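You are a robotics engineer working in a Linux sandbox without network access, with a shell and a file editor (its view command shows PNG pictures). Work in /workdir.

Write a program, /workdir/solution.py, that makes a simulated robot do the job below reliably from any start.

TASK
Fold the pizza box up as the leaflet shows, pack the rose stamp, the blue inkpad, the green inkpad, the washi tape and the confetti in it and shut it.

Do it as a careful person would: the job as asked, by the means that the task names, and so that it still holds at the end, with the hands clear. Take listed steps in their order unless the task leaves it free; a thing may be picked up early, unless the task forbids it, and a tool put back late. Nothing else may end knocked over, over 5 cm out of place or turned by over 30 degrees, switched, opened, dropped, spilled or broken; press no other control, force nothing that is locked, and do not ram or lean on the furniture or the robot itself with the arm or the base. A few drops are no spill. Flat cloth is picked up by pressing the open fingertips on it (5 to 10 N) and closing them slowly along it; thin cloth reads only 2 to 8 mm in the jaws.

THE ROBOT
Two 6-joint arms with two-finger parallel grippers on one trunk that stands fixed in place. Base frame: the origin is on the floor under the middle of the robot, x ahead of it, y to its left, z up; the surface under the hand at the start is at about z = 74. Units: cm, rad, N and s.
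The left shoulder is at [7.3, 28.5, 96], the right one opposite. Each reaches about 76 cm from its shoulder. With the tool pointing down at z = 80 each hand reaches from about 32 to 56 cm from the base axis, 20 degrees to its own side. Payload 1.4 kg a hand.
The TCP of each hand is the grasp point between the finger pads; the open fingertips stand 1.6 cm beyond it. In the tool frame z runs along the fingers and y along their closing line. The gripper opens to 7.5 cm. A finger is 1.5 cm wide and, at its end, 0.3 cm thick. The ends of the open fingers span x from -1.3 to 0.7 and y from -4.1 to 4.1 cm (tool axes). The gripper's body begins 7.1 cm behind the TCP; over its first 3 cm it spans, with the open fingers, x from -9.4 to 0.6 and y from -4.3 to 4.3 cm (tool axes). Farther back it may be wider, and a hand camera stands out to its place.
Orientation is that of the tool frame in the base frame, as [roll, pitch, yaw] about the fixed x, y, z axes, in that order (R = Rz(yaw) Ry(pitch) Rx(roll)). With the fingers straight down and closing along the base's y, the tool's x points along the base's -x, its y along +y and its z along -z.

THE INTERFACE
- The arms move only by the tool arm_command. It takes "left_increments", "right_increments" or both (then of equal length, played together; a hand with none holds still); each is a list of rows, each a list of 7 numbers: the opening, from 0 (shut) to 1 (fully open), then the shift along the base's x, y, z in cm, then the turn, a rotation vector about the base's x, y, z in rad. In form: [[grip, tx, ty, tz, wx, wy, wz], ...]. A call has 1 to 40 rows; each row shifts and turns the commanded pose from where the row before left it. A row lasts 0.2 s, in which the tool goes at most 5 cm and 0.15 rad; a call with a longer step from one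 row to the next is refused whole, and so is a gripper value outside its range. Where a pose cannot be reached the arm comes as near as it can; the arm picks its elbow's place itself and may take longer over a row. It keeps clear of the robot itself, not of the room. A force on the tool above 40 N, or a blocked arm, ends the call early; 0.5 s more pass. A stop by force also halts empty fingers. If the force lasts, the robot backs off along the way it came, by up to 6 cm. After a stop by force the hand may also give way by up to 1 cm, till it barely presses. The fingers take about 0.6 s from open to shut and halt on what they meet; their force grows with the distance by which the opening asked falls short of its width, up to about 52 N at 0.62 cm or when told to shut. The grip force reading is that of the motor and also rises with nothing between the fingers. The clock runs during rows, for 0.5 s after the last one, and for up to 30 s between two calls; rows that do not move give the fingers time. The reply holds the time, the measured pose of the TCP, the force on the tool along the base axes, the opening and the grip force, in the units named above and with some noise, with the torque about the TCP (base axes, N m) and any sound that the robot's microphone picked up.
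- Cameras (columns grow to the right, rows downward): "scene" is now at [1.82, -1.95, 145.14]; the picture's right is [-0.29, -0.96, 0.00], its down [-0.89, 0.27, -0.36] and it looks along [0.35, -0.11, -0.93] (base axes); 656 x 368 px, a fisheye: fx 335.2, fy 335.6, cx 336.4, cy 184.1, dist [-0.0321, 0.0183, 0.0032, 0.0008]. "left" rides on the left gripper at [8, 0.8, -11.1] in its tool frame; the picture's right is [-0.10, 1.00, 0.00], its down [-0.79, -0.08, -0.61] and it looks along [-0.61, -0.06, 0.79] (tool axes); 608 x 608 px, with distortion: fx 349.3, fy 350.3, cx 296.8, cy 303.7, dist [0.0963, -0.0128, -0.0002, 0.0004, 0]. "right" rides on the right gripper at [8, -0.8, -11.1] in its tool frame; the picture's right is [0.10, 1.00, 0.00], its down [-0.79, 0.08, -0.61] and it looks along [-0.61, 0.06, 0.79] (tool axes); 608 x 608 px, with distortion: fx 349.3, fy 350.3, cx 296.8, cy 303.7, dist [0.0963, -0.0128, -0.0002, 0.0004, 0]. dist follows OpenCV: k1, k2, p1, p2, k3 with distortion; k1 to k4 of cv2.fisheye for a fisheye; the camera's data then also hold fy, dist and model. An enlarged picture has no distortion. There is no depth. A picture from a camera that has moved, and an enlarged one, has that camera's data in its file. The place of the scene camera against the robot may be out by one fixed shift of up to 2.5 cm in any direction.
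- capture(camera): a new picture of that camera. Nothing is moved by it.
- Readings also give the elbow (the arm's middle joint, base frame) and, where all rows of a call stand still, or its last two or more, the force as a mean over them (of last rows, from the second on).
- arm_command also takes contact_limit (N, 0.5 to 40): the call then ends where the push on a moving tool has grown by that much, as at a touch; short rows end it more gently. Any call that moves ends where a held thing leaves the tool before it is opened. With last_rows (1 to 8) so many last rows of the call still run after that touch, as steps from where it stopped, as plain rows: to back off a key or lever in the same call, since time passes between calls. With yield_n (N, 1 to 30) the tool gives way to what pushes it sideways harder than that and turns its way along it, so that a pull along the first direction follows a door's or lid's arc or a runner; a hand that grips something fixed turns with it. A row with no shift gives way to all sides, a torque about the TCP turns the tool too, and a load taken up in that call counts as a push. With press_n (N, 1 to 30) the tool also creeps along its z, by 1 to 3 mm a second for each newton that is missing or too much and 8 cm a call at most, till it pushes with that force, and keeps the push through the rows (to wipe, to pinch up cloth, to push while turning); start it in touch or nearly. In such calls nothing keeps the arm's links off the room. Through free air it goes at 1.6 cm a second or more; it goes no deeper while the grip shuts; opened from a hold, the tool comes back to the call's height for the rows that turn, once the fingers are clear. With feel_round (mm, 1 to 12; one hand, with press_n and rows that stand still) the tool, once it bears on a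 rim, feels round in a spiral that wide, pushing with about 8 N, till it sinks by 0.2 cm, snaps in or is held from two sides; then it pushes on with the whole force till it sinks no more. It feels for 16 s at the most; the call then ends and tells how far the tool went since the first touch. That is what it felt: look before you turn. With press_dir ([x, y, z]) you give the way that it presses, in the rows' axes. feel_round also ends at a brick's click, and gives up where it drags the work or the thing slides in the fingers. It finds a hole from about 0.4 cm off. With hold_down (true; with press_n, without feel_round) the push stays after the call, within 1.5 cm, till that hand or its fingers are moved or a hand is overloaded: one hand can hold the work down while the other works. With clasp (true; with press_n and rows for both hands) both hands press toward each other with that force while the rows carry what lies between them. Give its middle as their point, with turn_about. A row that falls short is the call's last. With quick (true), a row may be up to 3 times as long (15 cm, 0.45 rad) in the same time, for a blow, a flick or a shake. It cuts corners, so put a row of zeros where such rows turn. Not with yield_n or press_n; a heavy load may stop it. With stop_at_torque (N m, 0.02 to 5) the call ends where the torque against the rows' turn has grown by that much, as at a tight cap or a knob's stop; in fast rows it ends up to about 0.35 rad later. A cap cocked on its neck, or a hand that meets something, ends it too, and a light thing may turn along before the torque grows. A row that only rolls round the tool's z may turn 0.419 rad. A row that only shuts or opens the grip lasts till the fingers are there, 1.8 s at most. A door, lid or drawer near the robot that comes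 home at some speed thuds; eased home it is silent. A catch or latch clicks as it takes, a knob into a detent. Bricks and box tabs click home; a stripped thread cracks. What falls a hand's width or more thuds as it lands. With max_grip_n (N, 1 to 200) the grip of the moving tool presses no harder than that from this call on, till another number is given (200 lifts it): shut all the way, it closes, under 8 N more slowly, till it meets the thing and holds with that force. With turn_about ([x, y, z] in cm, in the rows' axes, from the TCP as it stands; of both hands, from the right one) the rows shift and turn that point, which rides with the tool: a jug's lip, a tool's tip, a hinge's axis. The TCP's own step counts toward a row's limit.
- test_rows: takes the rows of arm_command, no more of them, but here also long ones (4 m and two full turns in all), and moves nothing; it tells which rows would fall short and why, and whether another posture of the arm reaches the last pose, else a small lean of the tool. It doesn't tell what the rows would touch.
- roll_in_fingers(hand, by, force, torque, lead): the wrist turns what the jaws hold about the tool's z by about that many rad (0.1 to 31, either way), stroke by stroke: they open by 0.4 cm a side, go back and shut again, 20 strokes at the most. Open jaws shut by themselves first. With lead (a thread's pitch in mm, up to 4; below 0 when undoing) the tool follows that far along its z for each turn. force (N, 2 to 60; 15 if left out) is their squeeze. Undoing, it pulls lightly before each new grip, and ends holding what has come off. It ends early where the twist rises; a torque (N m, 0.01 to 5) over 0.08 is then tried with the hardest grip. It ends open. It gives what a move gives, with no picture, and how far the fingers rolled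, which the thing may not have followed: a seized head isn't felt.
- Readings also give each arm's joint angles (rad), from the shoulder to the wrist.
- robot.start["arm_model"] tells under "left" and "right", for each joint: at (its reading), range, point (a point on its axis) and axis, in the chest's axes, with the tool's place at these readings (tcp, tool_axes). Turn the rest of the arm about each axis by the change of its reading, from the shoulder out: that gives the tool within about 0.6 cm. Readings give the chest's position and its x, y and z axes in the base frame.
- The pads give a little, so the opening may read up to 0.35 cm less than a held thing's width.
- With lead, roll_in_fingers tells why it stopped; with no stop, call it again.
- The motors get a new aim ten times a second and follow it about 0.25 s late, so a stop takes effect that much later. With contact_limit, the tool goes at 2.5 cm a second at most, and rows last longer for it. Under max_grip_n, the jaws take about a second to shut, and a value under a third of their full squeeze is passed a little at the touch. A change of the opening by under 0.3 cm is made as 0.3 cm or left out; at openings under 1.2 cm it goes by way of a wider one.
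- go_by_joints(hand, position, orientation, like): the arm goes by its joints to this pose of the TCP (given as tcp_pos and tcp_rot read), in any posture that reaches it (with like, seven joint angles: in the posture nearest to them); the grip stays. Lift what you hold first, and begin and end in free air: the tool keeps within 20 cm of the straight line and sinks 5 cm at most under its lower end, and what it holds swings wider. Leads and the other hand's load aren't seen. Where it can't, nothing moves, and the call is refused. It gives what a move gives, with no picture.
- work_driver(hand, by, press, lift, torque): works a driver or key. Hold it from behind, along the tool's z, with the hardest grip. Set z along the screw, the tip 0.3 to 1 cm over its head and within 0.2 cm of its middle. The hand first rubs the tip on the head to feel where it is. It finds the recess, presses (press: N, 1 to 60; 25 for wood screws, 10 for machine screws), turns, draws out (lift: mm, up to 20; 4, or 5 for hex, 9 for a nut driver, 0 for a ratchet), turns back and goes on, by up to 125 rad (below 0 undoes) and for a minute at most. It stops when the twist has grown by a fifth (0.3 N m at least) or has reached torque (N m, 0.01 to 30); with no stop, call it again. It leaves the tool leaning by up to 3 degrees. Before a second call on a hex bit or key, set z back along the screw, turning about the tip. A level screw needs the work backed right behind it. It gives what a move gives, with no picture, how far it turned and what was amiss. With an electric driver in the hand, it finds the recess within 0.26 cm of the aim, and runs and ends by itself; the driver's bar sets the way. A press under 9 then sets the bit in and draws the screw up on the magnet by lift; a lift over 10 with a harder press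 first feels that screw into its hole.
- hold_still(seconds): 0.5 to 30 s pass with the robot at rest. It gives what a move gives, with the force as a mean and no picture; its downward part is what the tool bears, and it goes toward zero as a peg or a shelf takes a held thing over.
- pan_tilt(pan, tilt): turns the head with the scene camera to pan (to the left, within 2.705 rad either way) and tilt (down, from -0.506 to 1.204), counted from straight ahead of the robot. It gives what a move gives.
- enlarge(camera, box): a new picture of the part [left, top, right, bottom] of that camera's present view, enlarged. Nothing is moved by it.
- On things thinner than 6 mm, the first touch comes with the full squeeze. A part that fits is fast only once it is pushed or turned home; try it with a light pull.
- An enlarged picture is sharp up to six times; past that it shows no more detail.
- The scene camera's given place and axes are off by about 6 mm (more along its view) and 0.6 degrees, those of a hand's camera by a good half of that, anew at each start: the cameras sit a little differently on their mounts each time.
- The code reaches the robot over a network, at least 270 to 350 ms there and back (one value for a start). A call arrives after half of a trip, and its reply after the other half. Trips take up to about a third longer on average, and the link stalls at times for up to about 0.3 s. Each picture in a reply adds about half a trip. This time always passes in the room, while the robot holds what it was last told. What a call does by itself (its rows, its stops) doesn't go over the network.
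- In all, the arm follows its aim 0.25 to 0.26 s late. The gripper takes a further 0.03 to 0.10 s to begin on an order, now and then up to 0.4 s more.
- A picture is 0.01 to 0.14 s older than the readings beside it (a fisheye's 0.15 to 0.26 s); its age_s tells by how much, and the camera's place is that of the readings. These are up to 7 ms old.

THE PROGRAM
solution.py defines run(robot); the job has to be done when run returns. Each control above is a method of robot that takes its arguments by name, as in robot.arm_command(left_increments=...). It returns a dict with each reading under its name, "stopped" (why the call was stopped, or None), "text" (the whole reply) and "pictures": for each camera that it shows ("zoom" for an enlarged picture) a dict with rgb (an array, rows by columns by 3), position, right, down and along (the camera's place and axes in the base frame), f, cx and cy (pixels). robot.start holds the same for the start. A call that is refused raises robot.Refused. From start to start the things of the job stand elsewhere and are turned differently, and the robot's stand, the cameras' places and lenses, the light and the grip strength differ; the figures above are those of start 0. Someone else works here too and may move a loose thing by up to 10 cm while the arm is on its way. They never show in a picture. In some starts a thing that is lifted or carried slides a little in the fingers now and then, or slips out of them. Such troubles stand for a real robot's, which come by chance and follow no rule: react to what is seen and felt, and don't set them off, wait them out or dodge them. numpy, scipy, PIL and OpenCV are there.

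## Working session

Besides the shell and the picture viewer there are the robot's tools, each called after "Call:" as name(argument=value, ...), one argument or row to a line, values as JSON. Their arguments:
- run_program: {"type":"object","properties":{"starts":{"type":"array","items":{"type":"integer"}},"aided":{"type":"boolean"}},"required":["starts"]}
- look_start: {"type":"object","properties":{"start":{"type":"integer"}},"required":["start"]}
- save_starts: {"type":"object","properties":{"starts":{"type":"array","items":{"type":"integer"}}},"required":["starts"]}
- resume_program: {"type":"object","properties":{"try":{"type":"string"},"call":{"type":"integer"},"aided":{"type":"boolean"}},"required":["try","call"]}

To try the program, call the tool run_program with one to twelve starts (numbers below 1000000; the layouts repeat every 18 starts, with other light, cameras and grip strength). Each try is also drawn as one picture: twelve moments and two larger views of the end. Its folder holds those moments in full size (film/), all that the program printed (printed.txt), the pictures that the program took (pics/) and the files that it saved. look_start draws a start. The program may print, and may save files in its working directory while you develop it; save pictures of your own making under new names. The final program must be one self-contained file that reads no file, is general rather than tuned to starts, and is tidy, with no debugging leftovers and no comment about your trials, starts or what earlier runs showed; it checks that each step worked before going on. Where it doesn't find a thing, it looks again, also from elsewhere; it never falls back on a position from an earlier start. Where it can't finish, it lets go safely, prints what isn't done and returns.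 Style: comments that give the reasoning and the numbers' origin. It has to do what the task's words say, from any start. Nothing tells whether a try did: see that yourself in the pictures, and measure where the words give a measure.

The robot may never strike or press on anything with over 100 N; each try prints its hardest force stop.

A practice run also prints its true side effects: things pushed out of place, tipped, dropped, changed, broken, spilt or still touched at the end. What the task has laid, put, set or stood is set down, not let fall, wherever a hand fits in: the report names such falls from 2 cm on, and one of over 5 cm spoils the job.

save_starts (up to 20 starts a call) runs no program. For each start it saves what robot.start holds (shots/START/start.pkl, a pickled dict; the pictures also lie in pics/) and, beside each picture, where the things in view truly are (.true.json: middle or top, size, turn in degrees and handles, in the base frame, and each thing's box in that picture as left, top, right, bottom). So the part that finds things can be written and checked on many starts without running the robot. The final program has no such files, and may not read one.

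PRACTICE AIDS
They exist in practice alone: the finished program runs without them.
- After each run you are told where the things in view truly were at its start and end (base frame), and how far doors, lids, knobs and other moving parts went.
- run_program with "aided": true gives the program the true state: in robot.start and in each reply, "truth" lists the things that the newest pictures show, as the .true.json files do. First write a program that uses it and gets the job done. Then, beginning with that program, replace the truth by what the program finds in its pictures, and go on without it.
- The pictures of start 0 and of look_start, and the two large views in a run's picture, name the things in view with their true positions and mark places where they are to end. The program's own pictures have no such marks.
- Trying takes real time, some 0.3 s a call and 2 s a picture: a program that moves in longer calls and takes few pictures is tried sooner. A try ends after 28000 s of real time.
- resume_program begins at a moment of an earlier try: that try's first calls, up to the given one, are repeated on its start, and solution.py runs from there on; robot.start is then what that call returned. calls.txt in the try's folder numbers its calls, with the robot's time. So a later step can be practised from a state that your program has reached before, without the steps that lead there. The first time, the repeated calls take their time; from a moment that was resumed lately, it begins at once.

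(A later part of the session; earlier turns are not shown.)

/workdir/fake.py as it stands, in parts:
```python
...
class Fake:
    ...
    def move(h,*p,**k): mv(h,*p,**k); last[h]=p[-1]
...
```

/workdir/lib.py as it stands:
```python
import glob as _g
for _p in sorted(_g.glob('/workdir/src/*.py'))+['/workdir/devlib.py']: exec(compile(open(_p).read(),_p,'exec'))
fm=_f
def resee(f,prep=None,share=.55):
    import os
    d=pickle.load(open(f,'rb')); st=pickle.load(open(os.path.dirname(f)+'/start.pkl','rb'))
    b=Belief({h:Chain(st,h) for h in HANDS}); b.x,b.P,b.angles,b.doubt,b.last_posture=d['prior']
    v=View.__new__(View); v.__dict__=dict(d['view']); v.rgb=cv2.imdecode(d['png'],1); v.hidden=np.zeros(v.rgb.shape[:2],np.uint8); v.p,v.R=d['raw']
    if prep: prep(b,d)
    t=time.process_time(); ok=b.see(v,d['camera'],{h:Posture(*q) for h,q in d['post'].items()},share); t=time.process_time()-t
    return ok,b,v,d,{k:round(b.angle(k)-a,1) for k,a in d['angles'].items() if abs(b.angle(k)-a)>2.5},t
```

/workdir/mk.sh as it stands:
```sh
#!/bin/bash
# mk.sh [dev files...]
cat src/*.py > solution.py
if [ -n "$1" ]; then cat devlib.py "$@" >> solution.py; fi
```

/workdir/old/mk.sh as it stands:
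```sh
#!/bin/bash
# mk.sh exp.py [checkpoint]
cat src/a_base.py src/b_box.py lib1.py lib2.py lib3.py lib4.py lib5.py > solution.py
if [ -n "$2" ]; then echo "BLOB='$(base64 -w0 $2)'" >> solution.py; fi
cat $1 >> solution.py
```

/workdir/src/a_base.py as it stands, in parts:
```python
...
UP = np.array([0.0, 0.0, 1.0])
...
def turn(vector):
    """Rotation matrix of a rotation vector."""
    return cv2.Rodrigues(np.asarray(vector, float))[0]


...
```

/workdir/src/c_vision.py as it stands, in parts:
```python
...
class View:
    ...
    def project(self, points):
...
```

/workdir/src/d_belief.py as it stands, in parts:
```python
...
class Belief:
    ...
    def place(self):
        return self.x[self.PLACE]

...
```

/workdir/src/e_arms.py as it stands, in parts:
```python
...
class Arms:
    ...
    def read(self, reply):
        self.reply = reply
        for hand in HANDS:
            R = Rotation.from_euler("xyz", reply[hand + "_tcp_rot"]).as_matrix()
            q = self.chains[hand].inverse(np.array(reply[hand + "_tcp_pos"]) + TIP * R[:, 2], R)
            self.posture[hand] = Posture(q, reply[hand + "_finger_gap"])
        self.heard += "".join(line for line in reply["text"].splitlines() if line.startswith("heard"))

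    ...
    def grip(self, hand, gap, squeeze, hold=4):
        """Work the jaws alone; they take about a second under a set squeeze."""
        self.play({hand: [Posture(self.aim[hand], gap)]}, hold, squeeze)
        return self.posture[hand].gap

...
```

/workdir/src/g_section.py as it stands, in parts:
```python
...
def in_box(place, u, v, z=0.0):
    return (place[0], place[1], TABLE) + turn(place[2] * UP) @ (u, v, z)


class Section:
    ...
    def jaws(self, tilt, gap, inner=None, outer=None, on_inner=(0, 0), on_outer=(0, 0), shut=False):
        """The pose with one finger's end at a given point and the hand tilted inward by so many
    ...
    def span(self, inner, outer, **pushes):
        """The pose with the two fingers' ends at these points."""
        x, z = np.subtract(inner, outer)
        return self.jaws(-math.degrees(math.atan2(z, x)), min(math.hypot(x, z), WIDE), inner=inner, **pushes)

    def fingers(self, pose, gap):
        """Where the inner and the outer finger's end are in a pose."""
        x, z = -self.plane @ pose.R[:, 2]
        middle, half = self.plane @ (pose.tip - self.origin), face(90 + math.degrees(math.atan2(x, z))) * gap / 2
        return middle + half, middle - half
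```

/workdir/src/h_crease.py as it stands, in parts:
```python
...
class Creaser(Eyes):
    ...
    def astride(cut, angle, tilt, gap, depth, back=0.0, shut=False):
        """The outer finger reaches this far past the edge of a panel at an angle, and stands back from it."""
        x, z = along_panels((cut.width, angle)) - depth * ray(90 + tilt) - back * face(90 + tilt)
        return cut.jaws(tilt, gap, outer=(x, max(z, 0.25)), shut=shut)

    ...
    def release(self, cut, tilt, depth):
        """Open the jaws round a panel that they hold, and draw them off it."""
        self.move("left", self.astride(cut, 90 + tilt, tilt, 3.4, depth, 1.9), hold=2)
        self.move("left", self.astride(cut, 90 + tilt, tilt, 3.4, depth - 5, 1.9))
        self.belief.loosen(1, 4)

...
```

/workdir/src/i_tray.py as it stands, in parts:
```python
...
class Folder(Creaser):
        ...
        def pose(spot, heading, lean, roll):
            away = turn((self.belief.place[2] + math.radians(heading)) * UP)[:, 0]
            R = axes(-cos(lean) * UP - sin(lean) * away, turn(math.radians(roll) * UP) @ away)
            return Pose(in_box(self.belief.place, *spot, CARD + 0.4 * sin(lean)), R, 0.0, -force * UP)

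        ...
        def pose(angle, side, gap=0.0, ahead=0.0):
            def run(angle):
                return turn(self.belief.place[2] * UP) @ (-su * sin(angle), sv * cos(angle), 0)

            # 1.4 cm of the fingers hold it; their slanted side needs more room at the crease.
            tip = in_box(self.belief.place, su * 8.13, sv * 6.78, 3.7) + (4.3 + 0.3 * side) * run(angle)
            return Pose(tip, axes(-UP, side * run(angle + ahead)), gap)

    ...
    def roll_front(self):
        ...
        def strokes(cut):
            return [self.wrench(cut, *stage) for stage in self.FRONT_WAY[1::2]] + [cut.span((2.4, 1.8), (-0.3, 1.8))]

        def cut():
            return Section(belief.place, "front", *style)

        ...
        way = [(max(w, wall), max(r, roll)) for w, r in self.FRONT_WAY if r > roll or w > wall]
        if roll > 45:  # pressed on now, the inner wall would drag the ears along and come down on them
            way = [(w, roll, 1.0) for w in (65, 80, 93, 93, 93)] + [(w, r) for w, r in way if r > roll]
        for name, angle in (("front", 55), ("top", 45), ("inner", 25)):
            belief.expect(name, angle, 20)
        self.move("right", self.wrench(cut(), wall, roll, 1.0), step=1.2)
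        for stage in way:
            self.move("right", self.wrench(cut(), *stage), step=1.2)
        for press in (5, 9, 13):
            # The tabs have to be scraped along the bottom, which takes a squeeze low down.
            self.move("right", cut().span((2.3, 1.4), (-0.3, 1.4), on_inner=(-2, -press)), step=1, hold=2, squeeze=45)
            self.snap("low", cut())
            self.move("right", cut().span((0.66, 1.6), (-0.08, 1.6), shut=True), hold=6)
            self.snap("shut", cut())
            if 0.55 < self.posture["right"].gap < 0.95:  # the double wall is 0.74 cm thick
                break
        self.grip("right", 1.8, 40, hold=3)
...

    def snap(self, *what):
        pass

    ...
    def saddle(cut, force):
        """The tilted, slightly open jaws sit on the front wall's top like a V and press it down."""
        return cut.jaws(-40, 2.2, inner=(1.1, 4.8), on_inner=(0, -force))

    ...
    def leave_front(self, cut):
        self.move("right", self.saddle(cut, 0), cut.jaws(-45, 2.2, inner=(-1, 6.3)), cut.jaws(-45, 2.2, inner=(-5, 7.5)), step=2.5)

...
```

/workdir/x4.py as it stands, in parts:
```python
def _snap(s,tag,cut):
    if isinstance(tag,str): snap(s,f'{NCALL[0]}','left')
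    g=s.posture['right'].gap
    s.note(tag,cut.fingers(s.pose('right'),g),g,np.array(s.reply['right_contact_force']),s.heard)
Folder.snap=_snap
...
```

```bash
cd /workdir && sed -n 75,261p src/c_vision.py
```

```text
        contrast = np.clip(1.3 * (1 - outer[keep] / inner[keep]), 0, 1)
        self.tree = cKDTree(np.c_[self.place, self.TURNED * self.down, self.KIND * contrast])

    def match(self, pixels, normals, contrast):
        """For each expected step, the offset to the likest one seen and how unlike it is otherwise."""
        if len(self.place) == 0 or len(pixels) == 0:
            return np.zeros(len(pixels)), np.full(len(pixels), 1e3)
        far, k = self.tree.query(np.c_[pixels, self.TURNED * normals, self.KIND * contrast])
        either = np.flatnonzero(contrast == 0)  # between two faces of card either one may be the brighter
        far2, k2 = self.tree.query(np.c_[pixels, -self.TURNED * normals, contrast][either])
        better = far2 < far[either]
        far[either[better]], k[either[better]] = far2[better], k2[better]
        offset = dots(self.place[k] - pixels, normals)
        return offset, np.sqrt(np.maximum(far**2 - offset**2, 0))


def expected_edges(shape, view):
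    """The steps that a shape should show: panel, point, direction across (away from the red), contrast.

    A face's outline shows against the room, against its own pale cut edge, or by a change of
    shade against another panel. A cut edge's far border shows where card lies behind it."""
    point, out, normal = shape.rim()
    ray = unit(point - view.p)
    facing = -dots(normal, ray)
    strip = RIM_CUT & (-dots(out, ray) > 0.3)
    near = np.sign(facing)[:, None] * normal
    across = unit(np.cross(np.cross(normal, out), ray))
    across *= np.sign(dots(across, np.where(strip[:, None], -near, out)))[:, None]
    seen = view.shows(view.project(point)) & (ray @ view.R[:, 2] > 0.3)
    first, second = np.flatnonzero(seen & (strip | (np.abs(facing) > 0.12))), np.flatnonzero(seen & strip)
    both, sign = np.r_[first, second], np.r_[np.ones(len(first)), -np.ones(len(second))][:, None]
    point, across = point[both] + sign * near[both] * CARD / 2, sign * across[both]
    panel, strip, rows = RIM_PANEL[both], strip[both], np.arange(len(both))

    inner, outer = shape.hits(view.p, point - 0.2 * across), shape.hits(view.p, point + 0.25 * across)
    outer[rows, panel] = np.inf
    inner_gap, outer_gap = inner.min(1), outer.min(1)
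    red_inside = np.isfinite(inner_gap) & ((inner.argmin(1) == panel) | (strip & (inner_gap > -0.3)))
    other = shape.R[outer.argmin(1), :, 2]
    shaded = (outer_gap > -0.8) & ((np.abs(dots(other, normal[both])) < 0.8) | (outer_gap > 1.5))
    bare = np.isinf(outer_gap)
    keep = red_inside & (bare | np.where(strip, outer_gap > 0.6, shaded))
    contrast = np.where(bare, 1.0, np.where(strip, 0.7, 0.0))
    along = np.cross(normal, out)[both]
    return panel[keep], point[keep], across[keep], along[keep], contrast[keep]


Match = namedtuple("Match", "offset unlike weight slopes panel pixels across")


def match_shape(shape, view, edges):
    """Lay a shape over a picture. For each expected step: the offset to the one seen and its
    unlikeness (cm), a weight, and how the step moves with a shift and a turn (rad) of the whole
    and with each crease (degrees)."""
    panel, point, across, along, contrast = expected_edges(shape, view)
    pixels = view.project(point)
    spread = np.stack([(view.project(point + 0.01 * e) - pixels) * 100 for e in np.eye(3)], -1)
    run, step = np.einsum("nij,nj->ni", spread, along), np.einsum("nij,nj->ni", spread, across)
    normals = unit(run[:, ::-1] * (1, -1))
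    normals *= np.sign(dots(normals, step))[:, None]
    scale = np.maximum(dots(normals, step), 1e-3)  # pixels a cm
    offset, unlike = edges.match(pixels, normals, contrast)
    slope = np.einsum("ni,nij->nj", normals, spread) / scale[:, None]
    pivots = np.einsum("kij,kj->ki", shape.R, PIVOTS) + shape.t
    creases = np.einsum("kij,kj->ki", shape.R, CREASES)
    moment = np.cross(point, slope)
    by_crease = (moment @ creases.T + slope @ np.cross(pivots, creases).T) * CARRIED[panel] * math.pi / 180
    weight = np.minimum(np.linalg.norm(run, axis=1) / scale, 1) * np.where(contrast > 0, 1, 0.4)
    slopes = np.c_[slope, np.cross(point - shape.t[0], slope), by_crease]
    return Match(offset / scale, np.maximum(unlike - 9, 0) / scale, weight, slopes, panel, pixels, normals / scale[:, None])


def shared_weights(m):
    """The weights of a match, shared out where several expected steps claim the same one in the picture."""
    apart = m.pixels[None] - m.pixels[:, None]
    across, along = (np.abs(np.einsum("ijk,ik->ij", apart, way)) for way in (m.across, m.across[:, ::-1] * (1, -1)))
    same = (unit(m.across) @ unit(m.across).T > 0.7) * np.clip(2 - across / 0.2, 0, 1) * np.clip(1 - along / RIM_STEP, 0, 1)
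    return m.weight / np.maximum(same @ m.weight, 1)


def finger_end(view, guess):
    """The pixel of a finger's end near a guess, or None unless it stands dark against a light ground."""
    x, y = np.round(guess).astype(int) - (30, 30)
    light = cv2.GaussianBlur(view.rgb[y:y + 75, x:x + 61].max(2).astype(np.float32), (0, 0), 0.7)
    light = cv2.resize(light, None, fx=4, fy=4, interpolation=cv2.INTER_LINEAR)
    finger, ground = np.percentile(light[-60:], 20), np.percentile(light[:120], 15)
    if ground < finger + 35:
        return None
    labels, _ = ndimage.label(light < (finger + ground) / 2)
    dark = labels == np.bincount(labels[-1], minlength=2)[1:].argmax() + 1
    top = dark.any(1).argmax()
    if top == 0 or not 20 < dark[top + 16].sum() < 56:  # 4 pixels down it is about 9 wide
        return None
    return np.array([x + np.nonzero(dark[top:top + 16])[1].mean() / 4, y + top / 4]) - 0.375


CELL = 0.4  # cm a pixel of the map of the table
MAP_X, MAP_Y = np.arange(8, 84, CELL), np.arange(-60, 80, CELL)


def cells(points):
    """Column and row of the map for places on the table."""
    return (np.asarray(points)[..., 1::-1] - (MAP_Y[0], MAP_X[0])) / CELL


def from_above(view, height=0.0):
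    """The picture laid flat on a level at this height over the table, and where it shows anything."""
    pixels = view.project(np.stack(np.broadcast_arrays(MAP_X[:, None], MAP_Y, TABLE + height), -1))
    flat = cv2.remap(view.rgb, pixels.astype(np.float32), None, cv2.INTER_LINEAR)
    return flat.astype(np.float32), view.shows(pixels)


def silhouette(shape, view):
    """The cells of the map that the box covers as this camera sees it."""
    mask = np.zeros((len(MAP_X), len(MAP_Y)), np.uint8)
    for k in range(len(NAMES)):
        rays = shape.outline(k) - view.p
        cv2.fillPoly(mask, [np.round(cells(view.p + rays * (TABLE - view.p[2]) / rays[:, 2:])).astype(np.int32)], 1)
    return mask


def distance_to(mask):
    return ndimage.distance_transform_edt(mask == 0) * CELL


def search_box(view, angles, yaws):
    """The place where the box's silhouette covers most red and has least of it round it."""
    flat, shown = from_above(view)
    red = np.where(redness(flat) > 0.28, 1, -1).astype(np.float32) * shown
    middle = len(MAP_X) // 2, len(MAP_Y) // 2 - 30  # about where the box is worked on
    best = -np.inf, None
    for yaw in yaws:
        stamp = silhouette(Shape((MAP_X[middle[0]], MAP_Y[middle[1]], yaw), angles), view).astype(np.float32)
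        stamp = 2 * stamp - cv2.dilate(stamp, np.ones((9, 9)))
        score = cv2.filter2D(red, -1, stamp, anchor=middle[::-1], borderType=cv2.BORDER_CONSTANT)
        row, column = np.unravel_index(score.argmax(), score.shape)
        best = max(best, (score.max(), (MAP_X[row], MAP_Y[column], yaw)), key=lambda found: found[0])
    return best[1]


class Table:
    """How far the table reaches, and what stands on it besides the box: tray, leaflet and shirts."""

    def __init__(self, view, shape):
        flat, shown = from_above(view)
        tone = np.log(cv2.GaussianBlur(flat, (0, 0), 1) + 5)
        tone = np.dstack([tone[..., 0] - tone[..., 1], tone[..., 0]])  # how warm, and how bright in red
        from_box = distance_to(silhouette(shape, view))
        box = from_box < 1.0

        # The table's own tone is a smooth function of the place, fitted to the cells that are like it.
        x, y = np.meshgrid(np.linspace(-1, 1, len(MAP_X)), np.linspace(-1, 1, len(MAP_Y)), indexing="ij")
        terms = np.dstack([np.ones_like(x), x, y, x * x, x * y, y * y])
        off = tone - np.median(tone[shown & ~box & (from_box < 6)], 0)
        for _ in range(4):
            like = shown & ~box & (np.abs(off) < (0.035, 0.15)).all(2)
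            off = tone - terms @ np.linalg.lstsq(terms[like], tone[like], rcond=None)[0]
        labels, _ = ndimage.label(ndimage.binary_opening(shown & (np.abs(off) < (0.06, 0.45)).all(2) | box, iterations=3))
        bare = np.argwhere(labels == np.bincount(labels[box]).argmax())[:, ::-1].astype(np.int32)
        table = cv2.fillConvexPoly(np.zeros(box.shape, np.uint8), cv2.convexHull(bare), 1) > 0

        # White is about 0.08 warmer than the table and 0.25 brighter; half of that parts the two.
        things = table & shown & ~box & (np.abs(off[..., 0]) / 0.08 + off[..., 1] / 0.25 > 1)
        things = ndimage.binary_opening(ndimage.binary_fill_holes(things), iterations=2)
        labels, count = ndimage.label(things)
        points = []
        for k in range(1, count + 1):
            part = labels == k
            if part.sum() * CELL**2 < 40:
                things &= ~part
            elif part[-1].any() and np.ptp(MAP_Y[part.any(0)]) > 35:
                # The leaflet, 42 by 30 cm, leans back at 60 degrees from its near edge.
                columns = np.flatnonzero(part.any(0))[::3]
                foot = np.c_[MAP_X[part[:, columns].argmax(0)], MAP_Y[columns], np.full(len(columns), TABLE)]
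                points += [foot + up * np.array([cos(60), 0, sin(60)]) for up in np.arange(0, 30, 1.5)]
            else:
                rows, columns = np.nonzero(part[::3, ::3])
                points.append(np.c_[MAP_X[3 * rows], MAP_Y[3 * columns], np.full(len(rows), TABLE + TRAY_RIM)])
        self.points = np.vstack(points + [np.empty((0, 3))])
        self.free = distance_to(things) - distance_to(~things)
        self.inside = distance_to(~table) - distance_to(table)

    @staticmethod
    def lookup(field, points):
        return ndimage.map_coordinates(field, np.moveaxis(cells(points), -1, 0)[::-1], order=1, mode="nearest")
```

```bash
cd /workdir && cat > t9.py <<'E'
from lib import *
ims=[]
for n in range(0,8):
    ok,b,v,d,err,t=resee(f'runs/061_start13/see{n:03d}.pkl')
    if d['camera']=='scene': continue
    U,V=np.meshgrid(np.arange(-9,9,.02),np.arange(-5,-8.5,-.02))
    P=np.array([in_box(b.place,0,0,.16)])+np.dstack([U,V,0*U])@turn(b.place[2]*UP).T
    im=cv2.remap(v.rgb[:,:,::-1].copy(),v.project(P).astype(np.float32),None,cv2.INTER_CUBIC)
    for vv in (-7.06,-6.48): cv2.line(im,(430,int((-5-vv)/.02)),(470,int((-5-vv)/.02)),(0,255,0),1)
    ims.append(im)
cv2.imwrite('w/m.png',np.vstack(ims))
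E
python t9.py
```

```text
(no output)
```

View /workdir/w/m.png

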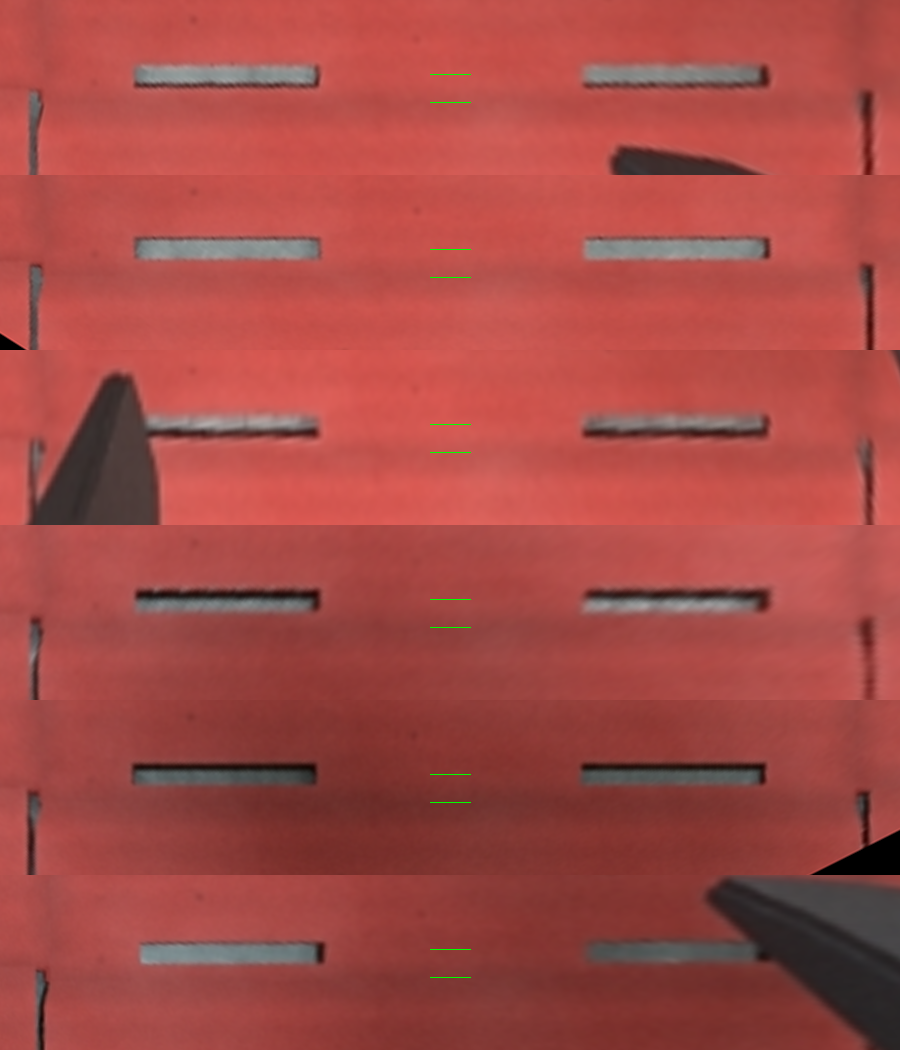

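```bash
cd /workdir && python - <<'E'
s=open('src/i_tray.py').read()
a=s.index("        for press in (5, 9, 13):")
b=s.index("    def snap(self")
s=s[:a]+'''
        def squeezing(height, push, gap=0.0):
            return cut().jaws(6, 1.2, inner=(0.66, height), on_inner=(0, -push))._replace(gap=gap)

        # The tabs have to be scraped along the bottom, which takes a squeeze low down.
        self.move("right", cut().span((2.3, 1.4), (-0.3, 1.4), on_inner=(-2, -5)), step=1, hold=2, squeeze=45)
        self.snap("low", cut())
        self.move("right", squeezing(1.0, 8), hold=6)
        self.snap("shut", cut())
        self.grip("right", 1.8, 45, hold=2)
        self.snap("open", cut())
        self.move("right", squeezing(2.6, 0, 1.8))
        self.grip("right", 0, 10, hold=6)
        self.snap("light", cut())
        for push in (10, 20):
            self.move("right", squeezing(2.4, push), hold=2)
            self.snap(f"drag {push}", cut())
        self.move("right", squeezing(2.4, 10, 1.8), hold=2, squeeze=40)
        self.snap("open", cut())
        self.move("right", cut().jaws(-10, 2.4, inner=(1.4, 4.2)), cut().jaws(-40, 2.2, inner=(1.1, 5.5)), step=1.5)
        for force in (4, 8):
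            self.move("right", self.saddle(cut(), force), step=0.5, hold=2)
            self.snap(f"press {force}", cut())
        self.leave_front(cut())
        self.release(*held)

'''+s[b:]
open('src/i_tray.py','w').write(s)
s=open('x4.py').read()
s=s.replace("s.heard)","s.reply['right_finger_force'],np.degrees(np.arctan2(*(-cut.plane@s.pose('right').R[:,2]))),s.heard)",1)
open('x4.py','w').write(s)
E
./mk.sh x4.py; cat x4.py
```

```text
def _snap(s,tag,cut):
    if isinstance(tag,str): snap(s,f'{NCALL[0]}','left')
    g=s.posture['right'].gap
    s.note(tag,cut.fingers(s.pose('right'),g),g,np.array(s.reply['right_contact_force']),s.reply['right_finger_force'],np.degrees(np.arctan2(*(-cut.plane@s.pose('right').R[:,2]))),s.heard)
Folder.snap=_snap
@guarded
def run(robot):
    j=resumed(robot,Closer,'061_start13',275,54); FOCUS.update({'front','top','inner','earFL','earFR','sideR'})
    j.roll_front(); j.inspect(); j.note('end',j.heard,j.belief.angles)
    return
    j.fold_front(); j.note('front done')
```

Call:
resume_program(
  try="061_start13",
  call=275,
  aided=true,
)

```text
start 13: the program ran to its end; ended at 676 s after 28 calls; force stops 0; side effects: kit box is still touched; kit box inner is still touched; kit box left side is still touched; picture: runs/067_start13/film.png
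truly, at the start (base frame, cm): pizza box middle [52.3, 23.0, 74.1], turned -2.0 degrees; rose stamp middle [45.7, -13.5, 75.4], turned 23.0 degrees; pizza box inside top [52.3, 23.1, 74.2], turned -2.0 degrees; blue inkpad middle [43.4, -6.7, 75.3], turned 14.0 degrees; green inkpad middle [50.2, -4.6, 75.3], turned 21.0 degrees; washi tape middle [52.5, -11.4, 75.3], turned 18.0 degrees; confetti middle [51.2, -19.4, 75.4], turned 18.0 degrees; pizza box left front ear middle [41.3, 13.7, 74.1], turned to -0.0 degrees (shut 90.0, open 0.0); pizza box left side middle [41.6, 23.3, 74.1], turned to -0.0 degrees (shut 90.0, open 0.0); pizza box front wall middle [52.0, 13.3, 74.1], turned to -0.0 degrees (shut 90.0, open 0.0); pizza box wall top middle [51.9, 10.5, 74.1], turned to -0.0 degrees (shut 90.0, open 0.0); pizza box left back ear middle [42.0, 32.9, 74.1], turned to 0.0 degrees (shut 90.0, open 0.0); pizza box inner wall middle [51.8, 7.6, 74.1], turned to -0.0 degrees (shut 90.0, open 0.0); pizza box back wall middle [52.7, 32.6, 74.1], turned to -0.0 degrees (shut 90.0, open 0.0); pizza box left lid wing middle [43.3, 42.5, 74.1], turned to 0.0 degrees (shut 90.0, open 0.0); pizza box right front ear middle [62.6, 12.9, 74.1], turned to -0.0 degrees (shut 90.0, open 0.0)
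truly, at the end (base frame, cm): pizza box middle [39.3, 19.2, 74.1], turned -3.0 degrees; pizza box inside top [39.3, 19.3, 74.2], turned -3.0 degrees; blue inkpad middle [43.4, -6.7, 75.3], turned 14.0 degrees; green inkpad middle [50.2, -4.6, 75.3], turned 21.0 degrees; washi tape middle [52.5, -11.4, 75.3], turned 18.0 degrees; confetti middle [51.2, -19.4, 75.4], turned 18.0 degrees; pizza box front wall middle [38.9, 12.1, 76.7], turned to 89.7 degrees (shut 90.0, open 0.0); pizza box inner wall middle [38.9, 12.7, 76.9], turned to 104.8 degrees (shut 90.0, open 0.0); pizza box wall top middle [38.9, 12.4, 79.4], turned to 75.5 degrees (shut 90.0, open 0.0); pizza box left front ear middle [33.7, 12.7, 76.7], turned to 89.6 degrees (shut 90.0, open 0.0); pizza box left back ear middle [34.3, 26.3, 76.7], turned to 88.3 degrees (shut 90.0, open 0.0); pizza box left side middle [31.1, 19.6, 76.7], turned to 89.5 degrees (shut 90.0, open 0.0); pizza box right front ear middle [44.1, 12.1, 76.7], turned to 89.6 degrees (shut 90.0, open 0.0); pizza box back wall middle [39.8, 28.8, 74.1], turned to 0.2 degrees (shut 90.0, open 0.0); pizza box right side middle [47.4, 18.7, 76.7], turned to 89.0 degrees (shut 90.0, open 0.0); pizza box right back ear middle [45.0, 25.8, 76.7], turned to 86.2 degrees (shut 90.0, open 0.0)
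truly, parts that move: pizza box left front ear turns from 90 (shut) to 0 (open) degrees: -0 at the start, -0 to 91.9 on the way, 89.6 at the end; pizza box left side turns from 90 (shut) to 0 (open) degrees: -0 at the start, -0 to 89.9 on the way, 89.5 at the end; pizza box front wall turns from 90 (shut) to 0 (open) degrees: -0 at the start, -0 to 90.6 on the way, 89.7 at the end; pizza box wall top turns from 90 (shut) to 0 (open) degrees: -0 at the start, -0 to 97.7 on the way, 75.5 at the end; pizza box left back ear turns from 90 (shut) to 0 (open) degrees: 0 at the start, 0 to 88.4 on the way, 88.3 at the end; pizza box inner wall turns from 90 (shut) to 0 (open) degrees: -0 at the start, -0 to 109.5 on the way, 104.8 at the end; pizza box back wall turns from 90 (shut) to 0 (open) degrees: -0 at the start, -0 to 0.2 on the way, 0.2 at the end; pizza box left lid wing turns from 90 (shut) to 0 (open) degrees: 0 at the start, 0 to 0.4 on the way, 0.4 at the end
```

```bash
cd /workdir && cut -c1-240 runs/067_start13/log.txt
```

```text
634/278 front [1 20] 0.25 | earFL=88 [39.4 19.2 -3]
634/278 style sideL [1 33 3.2 -12] 0.14 | earFL=88 [39.4 19.2 -3]
647/282 pinch 0.17 -12 [] 33 | earFL=88 front=41 top=1 [39.3 19.2 -3]
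670/299 low [[1.74 0.69] [-0.95 0.75]] 2.69 [2.7 4.3 4.7] 0.6 1.18  | earFL=90 front=89 top=97 inner=65 earFR=90 sideR=90 [39.3 19.2 -3]
673/301 shut [[0.28 0.54] [-0.56 0.63]] 0.85 [-1.9 -4.9 12.3] 42.3 5.7  | earFL=90 front=90 top=71 inner=110 earFR=90 sideR=89 [39.3 19.2 -3]
675/303 open [[0.35 0.51] [-1.48 0.72]] 1.84 [1.9 2.3 11.4] 0 6.67  | earFL=90 front=90 top=76 inner=105 earFR=90 sideR=89 [39.3 19.2 -3]
Traceback (most recent call last):
  File "solution.py", line 1912, in run
    try: f(robot)
         ~^^^^^^^
  File "solution.py", line 1926, in run
    j.roll_front(); j.inspect(); j.note('end',j.heard,j.belief.angles)
    ~~~~~~~~~~~~^^
  File "solution.py", line 1643, in roll_front
    self.move("right", squeezing(2.6, 0, 1.8))
    ~~~~~~~~~^^^^^^^^^^^^^^^^^^^^^^^^^^^^^^^^^
  File "solution.py", line 928, in move
    self.play({hand: self.track(hand, poses, step)}, hold, squeeze)
                     ~~~~~~~~~~^^^^^^^^^^^^^^^^^^^
  File "solution.py", line 882, in track
    raise Trouble(f"the {hand} hand can't reach {np.round(pose.tip, 1)}")
<run_path>.Trouble: the right hand can't reach [38.5 12.5 76.8]
```

```bash
cd /workdir && python - <<'E'
s=open('src/i_tray.py').read()
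s=s.replace("cut().jaws(6, 1.2, inner=(0.66, height)","cut().jaws(2, 0.8, inner=(0.66, height)")
s=s.replace("[cut.span((2.4, 1.8), (-0.3, 1.8))]","[cut.jaws(2, 2, inner=(1.4, 2.6))]")
s=s.replace('''self.move("right", squeezing(1.0, 8), hold=6)''','''self.move("right", squeezing(1.1, 2), hold=6)''')
s=s.replace('''        self.grip("right", 1.8, 45, hold=2)
        self.snap("open", cut())
        self.move("right", squeezing(2.6, 0, 1.8))
''','''        self.move("right", squeezing(1.0, 5, 1.6), hold=3)
        self.snap("open", cut())
        self.move("right", cut().jaws(2, 2, inner=(1.4, 1.0)), cut().jaws(2, 2, inner=(1.4, 2.6)))
        self.snap("up", cut())
''')
s=s.replace('''self.move("right", squeezing(2.4, 10, 1.8), hold=2, squeeze=40)''','''self.move("right", squeezing(2.4, 10, 2), hold=2, squeeze=40)''')
open('src/i_tray.py','w').write(s)
E
./mk.sh x4.py
```

```text
(no output)
```

Call:
resume_program(
  try="061_start13",
  call=275,
  aided=true,
)

```text
start 13: the program ran to its end; ended at 685 s after 37 calls; force stops 1, the hardest at 40 N; side effects: kit box is still touched; kit box left side is still touched; picture: runs/068_start13/film.png
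truly, at the start (base frame, cm): pizza box middle [52.3, 23.0, 74.1], turned -2.0 degrees; rose stamp middle [45.7, -13.5, 75.4], turned 23.0 degrees; pizza box inside top [52.3, 23.1, 74.2], turned -2.0 degrees; blue inkpad middle [43.4, -6.7, 75.3], turned 14.0 degrees; green inkpad middle [50.2, -4.6, 75.3], turned 21.0 degrees; washi tape middle [52.5, -11.4, 75.3], turned 18.0 degrees; confetti middle [51.2, -19.4, 75.4], turned 18.0 degrees; pizza box left front ear middle [41.3, 13.7, 74.1], turned to -0.0 degrees (shut 90.0, open 0.0); pizza box left side middle [41.6, 23.3, 74.1], turned to -0.0 degrees (shut 90.0, open 0.0); pizza box front wall middle [52.0, 13.3, 74.1], turned to -0.0 degrees (shut 90.0, open 0.0); pizza box wall top middle [51.9, 10.5, 74.1], turned to -0.0 degrees (shut 90.0, open 0.0); pizza box left back ear middle [42.0, 32.9, 74.1], turned to 0.0 degrees (shut 90.0, open 0.0); pizza box inner wall middle [51.8, 7.6, 74.1], turned to -0.0 degrees (shut 90.0, open 0.0); pizza box back wall middle [52.7, 32.6, 74.1], turned to -0.0 degrees (shut 90.0, open 0.0); pizza box left lid wing middle [43.3, 42.5, 74.1], turned to 0.0 degrees (shut 90.0, open 0.0); pizza box right front ear middle [62.6, 12.9, 74.1], turned to -0.0 degrees (shut 90.0, open 0.0)
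truly, at the end (base frame, cm): pizza box middle [39.4, 19.1, 74.2], turned -3.0 degrees; pizza box inside top [39.5, 19.3, 74.3], turned -3.0 degrees; green inkpad middle [50.2, -4.6, 75.3], turned 21.0 degrees; washi tape middle [52.5, -11.4, 75.3], turned 18.0 degrees; confetti middle [51.2, -19.4, 75.4], turned 18.0 degrees; pizza box front wall middle [39.1, 12.1, 76.8], turned to 89.6 degrees (shut 90.0, open 0.0); pizza box inner wall middle [39.1, 12.8, 77.0], turned to 105.1 degrees (shut 90.0, open 0.0); pizza box wall top middle [39.1, 12.3, 79.5], turned to 71.3 degrees (shut 90.0, open 0.0); pizza box left front ear middle [33.9, 12.6, 76.8], turned to 89.6 degrees (shut 90.0, open 0.0); pizza box left back ear middle [34.5, 26.2, 76.8], turned to 88.3 degrees (shut 90.0, open 0.0); pizza box left side middle [31.3, 19.5, 76.8], turned to 89.2 degrees (shut 90.0, open 0.0); pizza box right front ear middle [44.4, 12.1, 76.8], turned to 89.6 degrees (shut 90.0, open 0.0); pizza box back wall middle [39.9, 28.8, 74.2], turned to 0.4 degrees (shut 90.0, open 0.0); pizza box right side middle [47.6, 18.7, 76.7], turned to 88.5 degrees (shut 90.0, open 0.0); pizza box right back ear middle [45.2, 25.8, 76.8], turned to 86.1 degrees (shut 90.0, open 0.0); pizza box left lid wing middle [30.7, 38.8, 74.2], turned to 0.3 degrees (shut 90.0, open 0.0)
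truly, parts that move: pizza box left front ear turns from 90 (shut) to 0 (open) degrees: -0 at the start, -0 to 91.7 on the way, 89.6 at the end; pizza box left side turns from 90 (shut) to 0 (open) degrees: -0 at the start, -0 to 90 on the way, 89.2 at the end; pizza box front wall turns from 90 (shut) to 0 (open) degrees: -0 at the start, -0 to 90.6 on the way, 89.6 at the end; pizza box wall top turns from 90 (shut) to 0 (open) degrees: -0 at the start, -0 to 97.7 on the way, 71.3 at the end; pizza box left back ear turns from 90 (shut) to 0 (open) degrees: 0 at the start, 0 to 88.4 on the way, 88.3 at the end; pizza box inner wall turns from 90 (shut) to 0 (open) degrees: -0 at the start, -0 to 109.4 on the way, 105.1 at the end; pizza box back wall turns from 90 (shut) to 0 (open) degrees: -0 at the start, -0.2 to 0.4 on the way, 0.4 at the end; pizza box left lid wing turns from 90 (shut) to 0 (open) degrees: 0 at the start, 0 to 0.4 on the way, 0.3 at the end
```

```bash
cd /workdir && cut -c1-240 runs/068_start13/log.txt
```

```text
634/278 front [1 20] 0.23 | earFL=88 [39.4 19.2 -3]
634/278 style sideL [1 33 3.2 -12] 0.14 | earFL=88 [39.4 19.2 -3]
646/282 pinch 0.17 -12 [] 33 | earFL=88 front=40 top=1 [39.3 19.2 -3]
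670/299 low [[1.77 0.68] [-0.92 0.74]] 2.69 [2.7 5.5 5] 1.1 1.26  | earFL=90 front=89 top=97 inner=64 earFR=90 sideR=90 [39.3 19.2 -3]
672/301 shut [[0.42 0.87] [-0.29 0.89]] 0.71 [-1.6 -2.9 -0.5] 41.9 2.11  | earFL=90 front=90 top=71 inner=109 earFR=90 sideR=88 [39.3 19.3 -3]
674/303 open [[0.88 0.67] [-0.75 0.73]] 1.63 [1.9 1.7 3.7] 0 2.09  | earFL=90 front=90 top=72 inner=104 earFR=90 sideR=88 [39.3 19.3 -3]
676/305 up [[1.5 3.07] [-0.54 3.13]] 2.04 [-2.9 -8.4 1.3] 0.1 1.87  | earFL=90 front=90 top=72 inner=104 earFR=90 sideR=88 [39.3 19.3 -3]
680/307 light [[0.51 3.14] [-0.24 3.18]] 0.75 [1.4 0.5 0.1] 34.7 2.68  | earFL=90 front=90 top=71 inner=109 earFR=90 sideR=89 [39.3 19.3 -3]
682/309 drag 10 [[0.44 2.8] [-0.31 2.82]] 0.75 [-2.5 -3.9 11] 34.7 2.22  | earFL=90 front=90 top=71 inner=109 earFR=90 sideR=89 [39.3 19.3 -3]
684/311 drag 20 [[0.34 2.44] [-0.41 2.47]] 0.75 [0.1 0.8 21.2] 34.8 2.52  | earFL=90 front=90 top=71 inner=109 earFR=90 sideR=89 [39.3 19.3 -3]
  STOP in move:928 < roll_front:1650 < run:1927 < run:1913 rows 2 tip [38.23 12.58 75.02] z [0.34 -0.07 -0.94] F [1.0, 0.8, 0.6] q [0.98 1.24 0.7 1.01 1.92 1.02] call 312 []
Traceback (most recent call last):
  File "solution.py", line 1913, in run
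    try: f(robot)
         ~^^^^^^^
  File "solution.py", line 1927, in run
    j.roll_front(); j.inspect(); j.note('end',j.heard,j.belief.angles)
    ~~~~~~~~~~~~^^
  File "solution.py", line 1650, in roll_front
    self.move("right", squeezing(2.4, 10, 2), hold=2, squeeze=40)
    ~~~~~~~~~^^^^^^^^^^^^^^^^^^^^^^^^^^^^^^^^^^^^^^^^^^^^^^^^^^^^
  File "solution.py", line 928, in move
    self.play({hand: self.track(hand, poses, step)}, hold, squeeze)
    ~~~~~~~~~^^^^^^^^^^^^^^^^^^^^^^^^^^^^^^^^^^^^^^^^^^^^^^^^^^^^^^
  File "solution.py", line 1875, in _dplay
    try: return _play(s,tracks,*a,**k)
                ~~~~~^^^^^^^^^^^^^^^^^
  File "solution.py", line 924, in play
    raise Trouble(stop)
<run_path>.Trouble: stopped in row 2 (right hand): the force on the tool passed its limit at 40 N (the readings are from after the stop); the commanded pose is now the measured one
```

```bash
cd /workdir && python - <<'E'
s=open('src/i_tray.py').read()
a=s.index("        def squeezing(height")
b=s.index('''        self.move("right", cut().jaws(-10, 2.4, inner=(1.4, 4.2))''')
s=s[:a]+'''        def astride(gap, height):
            return cut().jaws(2, gap, inner=(0.29 + gap / 2, height))

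        # The tabs have to be scraped along the bottom, which takes a squeeze low down.
        self.move("right", cut().span((2.3, 1.4), (-0.3, 1.4), on_inner=(-2, -5)), step=1, hold=2, squeeze=45)
        self.snap("low", cut())
        self.move("right", astride(0.7, 1.2), hold=5)
        self.snap("shut", cut())
        self.move("right", astride(0.7, 0.4), step=0.3, hold=1)
        self.snap("slid", cut())
        for gap in (0.7, 0.6):
            self.move("right", astride(2, 0.6), hold=2)
            self.snap("open", cut())
            self.move("right", astride(2, 3))
            self.move("right", astride(gap, 3), hold=4)
            self.snap("light", cut())
            self.move("right", astride(gap, 1), step=0.4, hold=1)
            self.snap("slid", cut())
        self.move("right", astride(2, 1), hold=2)
        self.snap("open", cut())
'''+s[b:]
open('src/i_tray.py','w').write(s)
E
./mk.sh x4.py
```

```text
(no output)
```

Call:
resume_program(
  try="061_start13",
  call=275,
  aided=true,
)

```text
start 13: the program ran to its end; ended at 713 s after 54 calls; force stops 0; side effects: none; picture: runs/069_start13/film.png
truly, at the start (base frame, cm): pizza box middle [52.3, 23.0, 74.1], turned -2.0 degrees; rose stamp middle [45.7, -13.5, 75.4], turned 23.0 degrees; pizza box inside top [52.3, 23.1, 74.2], turned -2.0 degrees; blue inkpad middle [43.4, -6.7, 75.3], turned 14.0 degrees; green inkpad middle [50.2, -4.6, 75.3], turned 21.0 degrees; washi tape middle [52.5, -11.4, 75.3], turned 18.0 degrees; confetti middle [51.2, -19.4, 75.4], turned 18.0 degrees; pizza box left front ear middle [41.3, 13.7, 74.1], turned to -0.0 degrees (shut 90.0, open 0.0); pizza box left side middle [41.6, 23.3, 74.1], turned to -0.0 degrees (shut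 90.0, open 0.0); pizza box front wall middle [52.0, 13.3, 74.1], turned to -0.0 degrees (shut 90.0, open 0.0); pizza box wall top middle [51.9, 10.5, 74.1], turned to -0.0 degrees (shut 90.0, open 0.0); pizza box left back ear middle [42.0, 32.9, 74.1], turned to 0.0 degrees (shut 90.0, open 0.0); pizza box inner wall middle [51.8, 7.6, 74.1], turned to -0.0 degrees (shut 90.0, open 0.0); pizza box back wall middle [52.7, 32.6, 74.1], turned to -0.0 degrees (shut 90.0, open 0.0); pizza box left lid wing middle [43.3, 42.5, 74.1], turned to 0.0 degrees (shut 90.0, open 0.0); pizza box right front ear middle [62.6, 12.9, 74.1], turned to -0.0 degrees (shut 90.0, open 0.0)
truly, at the end (base frame, cm): pizza box middle [39.1, 19.1, 74.1], turned -4.0 degrees; rose stamp middle [45.7, -13.5, 75.4], turned 23.0 degrees; pizza box inside top [39.1, 19.2, 74.2], turned -4.0 degrees; blue inkpad middle [43.4, -6.7, 75.3], turned 14.0 degrees; green inkpad middle [50.2, -4.6, 75.3], turned 21.0 degrees; washi tape middle [52.5, -11.4, 75.3], turned 18.0 degrees; confetti middle [51.2, -19.4, 75.4], turned 18.0 degrees; pizza box left lid wing middle [30.8, 38.9, 74.2], turned to 0.7 degrees (shut 90.0, open 0.0); pizza box lid flap middle [41.0, 46.6, 74.1], turned to 0.0 degrees (shut 90.0, open 0.0); pizza box lid middle [40.4, 37.9, 74.1], turned to -0.2 degrees (shut 90.0, open 0.0); pizza box left back ear middle [34.0, 26.3, 77.0], turned to 88.3 degrees (shut 90.0, open 0.0); pizza box back wall middle [39.8, 28.7, 74.1], turned to 0.1 degrees (shut 90.0, open 0.0); pizza box left side middle [30.7, 19.6, 76.7], turned to 83.7 degrees (shut 90.0, open 0.0); pizza box right lid wing middle [50.1, 37.5, 74.2], turned to 0.7 degrees (shut 90.0, open 0.0); pizza box right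 back ear middle [45.2, 25.6, 77.0], turned to 86.1 degrees (shut 90.0, open 0.0); pizza box left front ear middle [33.2, 12.6, 77.0], turned to 88.3 degrees (shut 90.0, open 0.0)
truly, parts that move: pizza box left front ear turns from 90 (shut) to 0 (open) degrees: -0 at the start, -0 to 91.8 on the way, 88.3 at the end; pizza box left side turns from 90 (shut) to 0 (open) degrees: -0 at the start, -0 to 91.7 on the way, 83.7 at the end; pizza box front wall turns from 90 (shut) to 0 (open) degrees: -0 at the start, -0 to 90.6 on the way, 52.1 at the end; pizza box wall top turns from 90 (shut) to 0 (open) degrees: -0 at the start, -0 to 98.2 on the way, 51.2 at the end; pizza box left back ear turns from 90 (shut) to 0 (open) degrees: 0 at the start, 0 to 88.4 on the way, 88.3 at the end; pizza box inner wall turns from 90 (shut) to 0 (open) degrees: -0 at the start, -0 to 109.4 on the way, 60.7 at the end; pizza box back wall turns from 90 (shut) to 0 (open) degrees: -0 at the start, -0 to 0.7 on the way, 0.1 at the end; pizza box left lid wing turns from 90 (shut) to 0 (open) degrees: 0 at the start, 0 to 0.7 on the way, 0.7 at the end
```

```bash
cd /workdir && cut -c1-240 runs/069_start13/log.txt
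```

```text
634/278 front [1 20] 0.23 | earFL=88 [39.4 19.2 -3]
634/278 style sideL [1 33 3.2 -12] 0.14 | earFL=88 [39.4 19.2 -3]
646/282 pinch 0.17 -12 [] 33 | earFL=88 front=41 top=1 [39.1 19.2 -3]
670/299 low [[1.7 0.67] [-0.99 0.73]] 2.69 [-0.6 0.5 2.2] 1.3 1.34  | earFL=90 front=89 top=97 inner=64 earFR=90 sideR=90 [39.2 19.2 -3]
672/301 shut [[0.4 0.95] [-0.31 0.98]] 0.71 [-2.6 -4.6 -1.8] 53.2 2.16  | earFL=90 front=90 top=71 inner=109 earFR=90 sideR=88 [39.3 19.3 -3]
674/303 slid [[0.43 0.84] [-0.27 0.87]] 0.71 [-4.4 -7.9 2] 52.7 2.03  | earFL=90 front=90 top=71 inner=109 earFR=90 sideR=88 [39.3 19.3 -3]
676/305 open [[1.2 0.99] [-0.81 1.06]] 2.01 [-1 -2.5 0.6] 0.1 1.96  | earFL=90 front=90 top=71 inner=107 earFR=90 sideR=88 [39.3 19.3 -3]
680/308 light [[0.42 3.33] [-0.33 3.36]] 0.75 [-1 -2.8 -0.3] 36.3 2.3  | earFL=90 front=90 top=71 inner=109 earFR=90 sideR=89 [39.3 19.3 -3]
683/310 slid [[0.45 3.12] [-0.26 3.14]] 0.71 [-7.7 -10.4 6.3] 36.3 1.75  | earFL=90 front=90 top=71 inner=109 earFR=90 sideR=88 [39.3 19.3 -3]
685/312 open [[1.59 1.15] [-0.45 1.19]] 2.04 [0.9 0.5 1.3] 0.2 1.23  | earFL=90 front=89 top=77 inner=91 earFR=90 sideR=88 [39.3 19.3 -3]
688/315 light [[0.47 2.93] [-0.28 2.96]] 0.75 [-1.9 -2 -1.8] 23.2 2.36  | earFL=90 front=90 top=72 inner=108 earFR=90 sideR=88 [39.3 19.3 -3]
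691/317 slid [[0.49 2.73] [-0.26 2.76]] 0.75 [1.1 -0.1 4.4] 22.8 1.97  | earFL=90 front=90 top=71 inner=109 earFR=90 sideR=88 [39.3 19.3 -3]
693/319 open [[1.56 1.36] [-0.51 1.4]] 2.07 [1.3 1.3 0.4] 0.2 1.35  | earFL=90 front=89 top=76 inner=91 earFR=90 sideR=88 [39.3 19.3 -3]
699/322 press 4 [[0.73 4.45] [-0.97 3.08]] 2.18 [-0.1 0.8 3.1] 4.3 -38.9  | earFL=90 front=88 top=64 inner=79 earFR=89 sideR=88 [39.1 19.1 -4]
702/324 press 8 [[0.67 4.27] [-1.03 2.91]] 2.18 [0.2 2.1 7.6] 4.3 -38.64  | earFL=90 front=87 top=65 inner=79 earFR=89 sideR=88 [39.1 19.1 -4]
713/329 end  [0 49.04 45.35 65.66 0.19 0.1 -0.09 84.09 89.15 87.1 0.05 83.45 87.48 86.73 0.21] | earFL=88 front=87 top=65 inner=79 earFR=89 sideR=88 [39.1 19.1 -4]
```

```bash
cd /workdir && python - <<'E'
s=open('src/i_tray.py').read()
a=s.index('''        self.move("right", astride(0.7, 1.2), hold=5)''')
b=s.index('''        self.move("right", cut().jaws(-10, 2.4, inner=(1.4, 4.2))''')
s=s[:a]+'''        self.move("right", astride(0.74, 1.4)._replace(gap=0), hold=5)
        self.snap("shut", cut())
        (x, z), _ = cut().fingers(self.pose("right"), 0.72)
        leaning = cut().jaws(3, 1.8, inner=(x, z), on_inner=(-4, -5))
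        self.move("right", leaning._replace(gap=0), hold=1)
        self.snap("loaded", cut())
        self.move("right", leaning, hold=6)
        self.snap("leaning", cut())
        self.move("right", cut().jaws(2, 2.4, inner=(x + 0.8, z - 0.3)), hold=2)
        self.snap("off", cut())
'''+s[b:]
open('src/i_tray.py','w').write(s)
E
./mk.sh x4.py
```

```text
(no output)
```

Call:
resume_program(
  try="061_start13",
  call=275,
  aided=true,
)

```text
start 13: the program ran to its end; ended at 701 s after 42 calls; force stops 0; side effects: none; picture: runs/070_start13/film.png
truly, at the start (base frame, cm): pizza box middle [52.3, 23.0, 74.1], turned -2.0 degrees; rose stamp middle [45.7, -13.5, 75.4], turned 23.0 degrees; pizza box inside top [52.3, 23.1, 74.2], turned -2.0 degrees; blue inkpad middle [43.4, -6.7, 75.3], turned 14.0 degrees; green inkpad middle [50.2, -4.6, 75.3], turned 21.0 degrees; washi tape middle [52.5, -11.4, 75.3], turned 18.0 degrees; confetti middle [51.2, -19.4, 75.4], turned 18.0 degrees; pizza box left front ear middle [41.3, 13.7, 74.1], turned to -0.0 degrees (shut 90.0, open 0.0); pizza box left side middle [41.6, 23.3, 74.1], turned to -0.0 degrees (shut 90.0, open 0.0); pizza box front wall middle [52.0, 13.3, 74.1], turned to -0.0 degrees (shut 90.0, open 0.0); pizza box wall top middle [51.9, 10.5, 74.1], turned to -0.0 degrees (shut 90.0, open 0.0); pizza box left back ear middle [42.0, 32.9, 74.1], turned to 0.0 degrees (shut 90.0, open 0.0); pizza box inner wall middle [51.8, 7.6, 74.1], turned to -0.0 degrees (shut 90.0, open 0.0); pizza box back wall middle [52.7, 32.6, 74.1], turned to -0.0 degrees (shut 90.0, open 0.0); pizza box left lid wing middle [43.3, 42.5, 74.1], turned to 0.0 degrees (shut 90.0, open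 0.0); pizza box right front ear middle [62.6, 12.9, 74.1], turned to -0.0 degrees (shut 90.0, open 0.0)
truly, at the end (base frame, cm): pizza box middle [39.7, 19.2, 74.1], turned -3.0 degrees; rose stamp middle [45.7, -13.5, 75.4], turned 23.0 degrees; pizza box inside top [39.7, 19.3, 74.2], turned -3.0 degrees; blue inkpad middle [43.4, -6.7, 75.3], turned 14.0 degrees; green inkpad middle [50.2, -4.6, 75.3], turned 21.0 degrees; washi tape middle [52.5, -11.4, 75.3], turned 18.0 degrees; confetti middle [51.2, -19.4, 75.4], turned 18.0 degrees; pizza box left lid wing middle [31.0, 38.8, 74.1], turned to 0.3 degrees (shut 90.0, open 0.0); pizza box lid flap middle [41.1, 46.7, 74.1], turned to 0.0 degrees (shut 90.0, open 0.0); pizza box lid middle [40.7, 38.0, 74.1], turned to -0.2 degrees (shut 90.0, open 0.0); pizza box left back ear middle [34.7, 26.3, 76.7], turned to 88.3 degrees (shut 90.0, open 0.0); pizza box back wall middle [40.2, 28.8, 74.1], turned to 0.1 degrees (shut 90.0, open 0.0); pizza box right lid wing middle [50.3, 37.8, 74.2], turned to 0.7 degrees (shut 90.0, open 0.0); pizza box left side middle [31.5, 19.6, 76.7], turned to 88.9 degrees (shut 90.0, open 0.0); pizza box right back ear middle [45.4, 25.8, 76.7], turned to 86.2 degrees (shut 90.0, open 0.0); pizza box left front ear middle [34.1, 12.7, 76.7], turned to 89.6 degrees (shut 90.0, open 0.0)
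truly, parts that move: pizza box left front ear turns from 90 (shut) to 0 (open) degrees: -0 at the start, -0 to 92 on the way, 89.6 at the end; pizza box left side turns from 90 (shut) to 0 (open) degrees: -0 at the start, -0 to 89.8 on the way, 88.9 at the end; pizza box front wall turns from 90 (shut) to 0 (open) degrees: -0 at the start, -0 to 90.6 on the way, 89.5 at the end; pizza box wall top turns from 90 (shut) to 0 (open) degrees: -0 at the start, -0 to 97.1 on the way, 83.8 at the end; pizza box left back ear turns from 90 (shut) to 0 (open) degrees: 0 at the start, 0 to 88.4 on the way, 88.3 at the end; pizza box inner wall turns from 90 (shut) to 0 (open) degrees: -0 at the start, -0 to 103.3 on the way, 95.4 at the end; pizza box back wall turns from 90 (shut) to 0 (open) degrees: -0 at the start, -0 to 0.4 on the way, 0.1 at the end; pizza box left lid wing turns from 90 (shut) to 0 (open) degrees: 0 at the start, 0 to 0.4 on the way, 0.3 at the end
```

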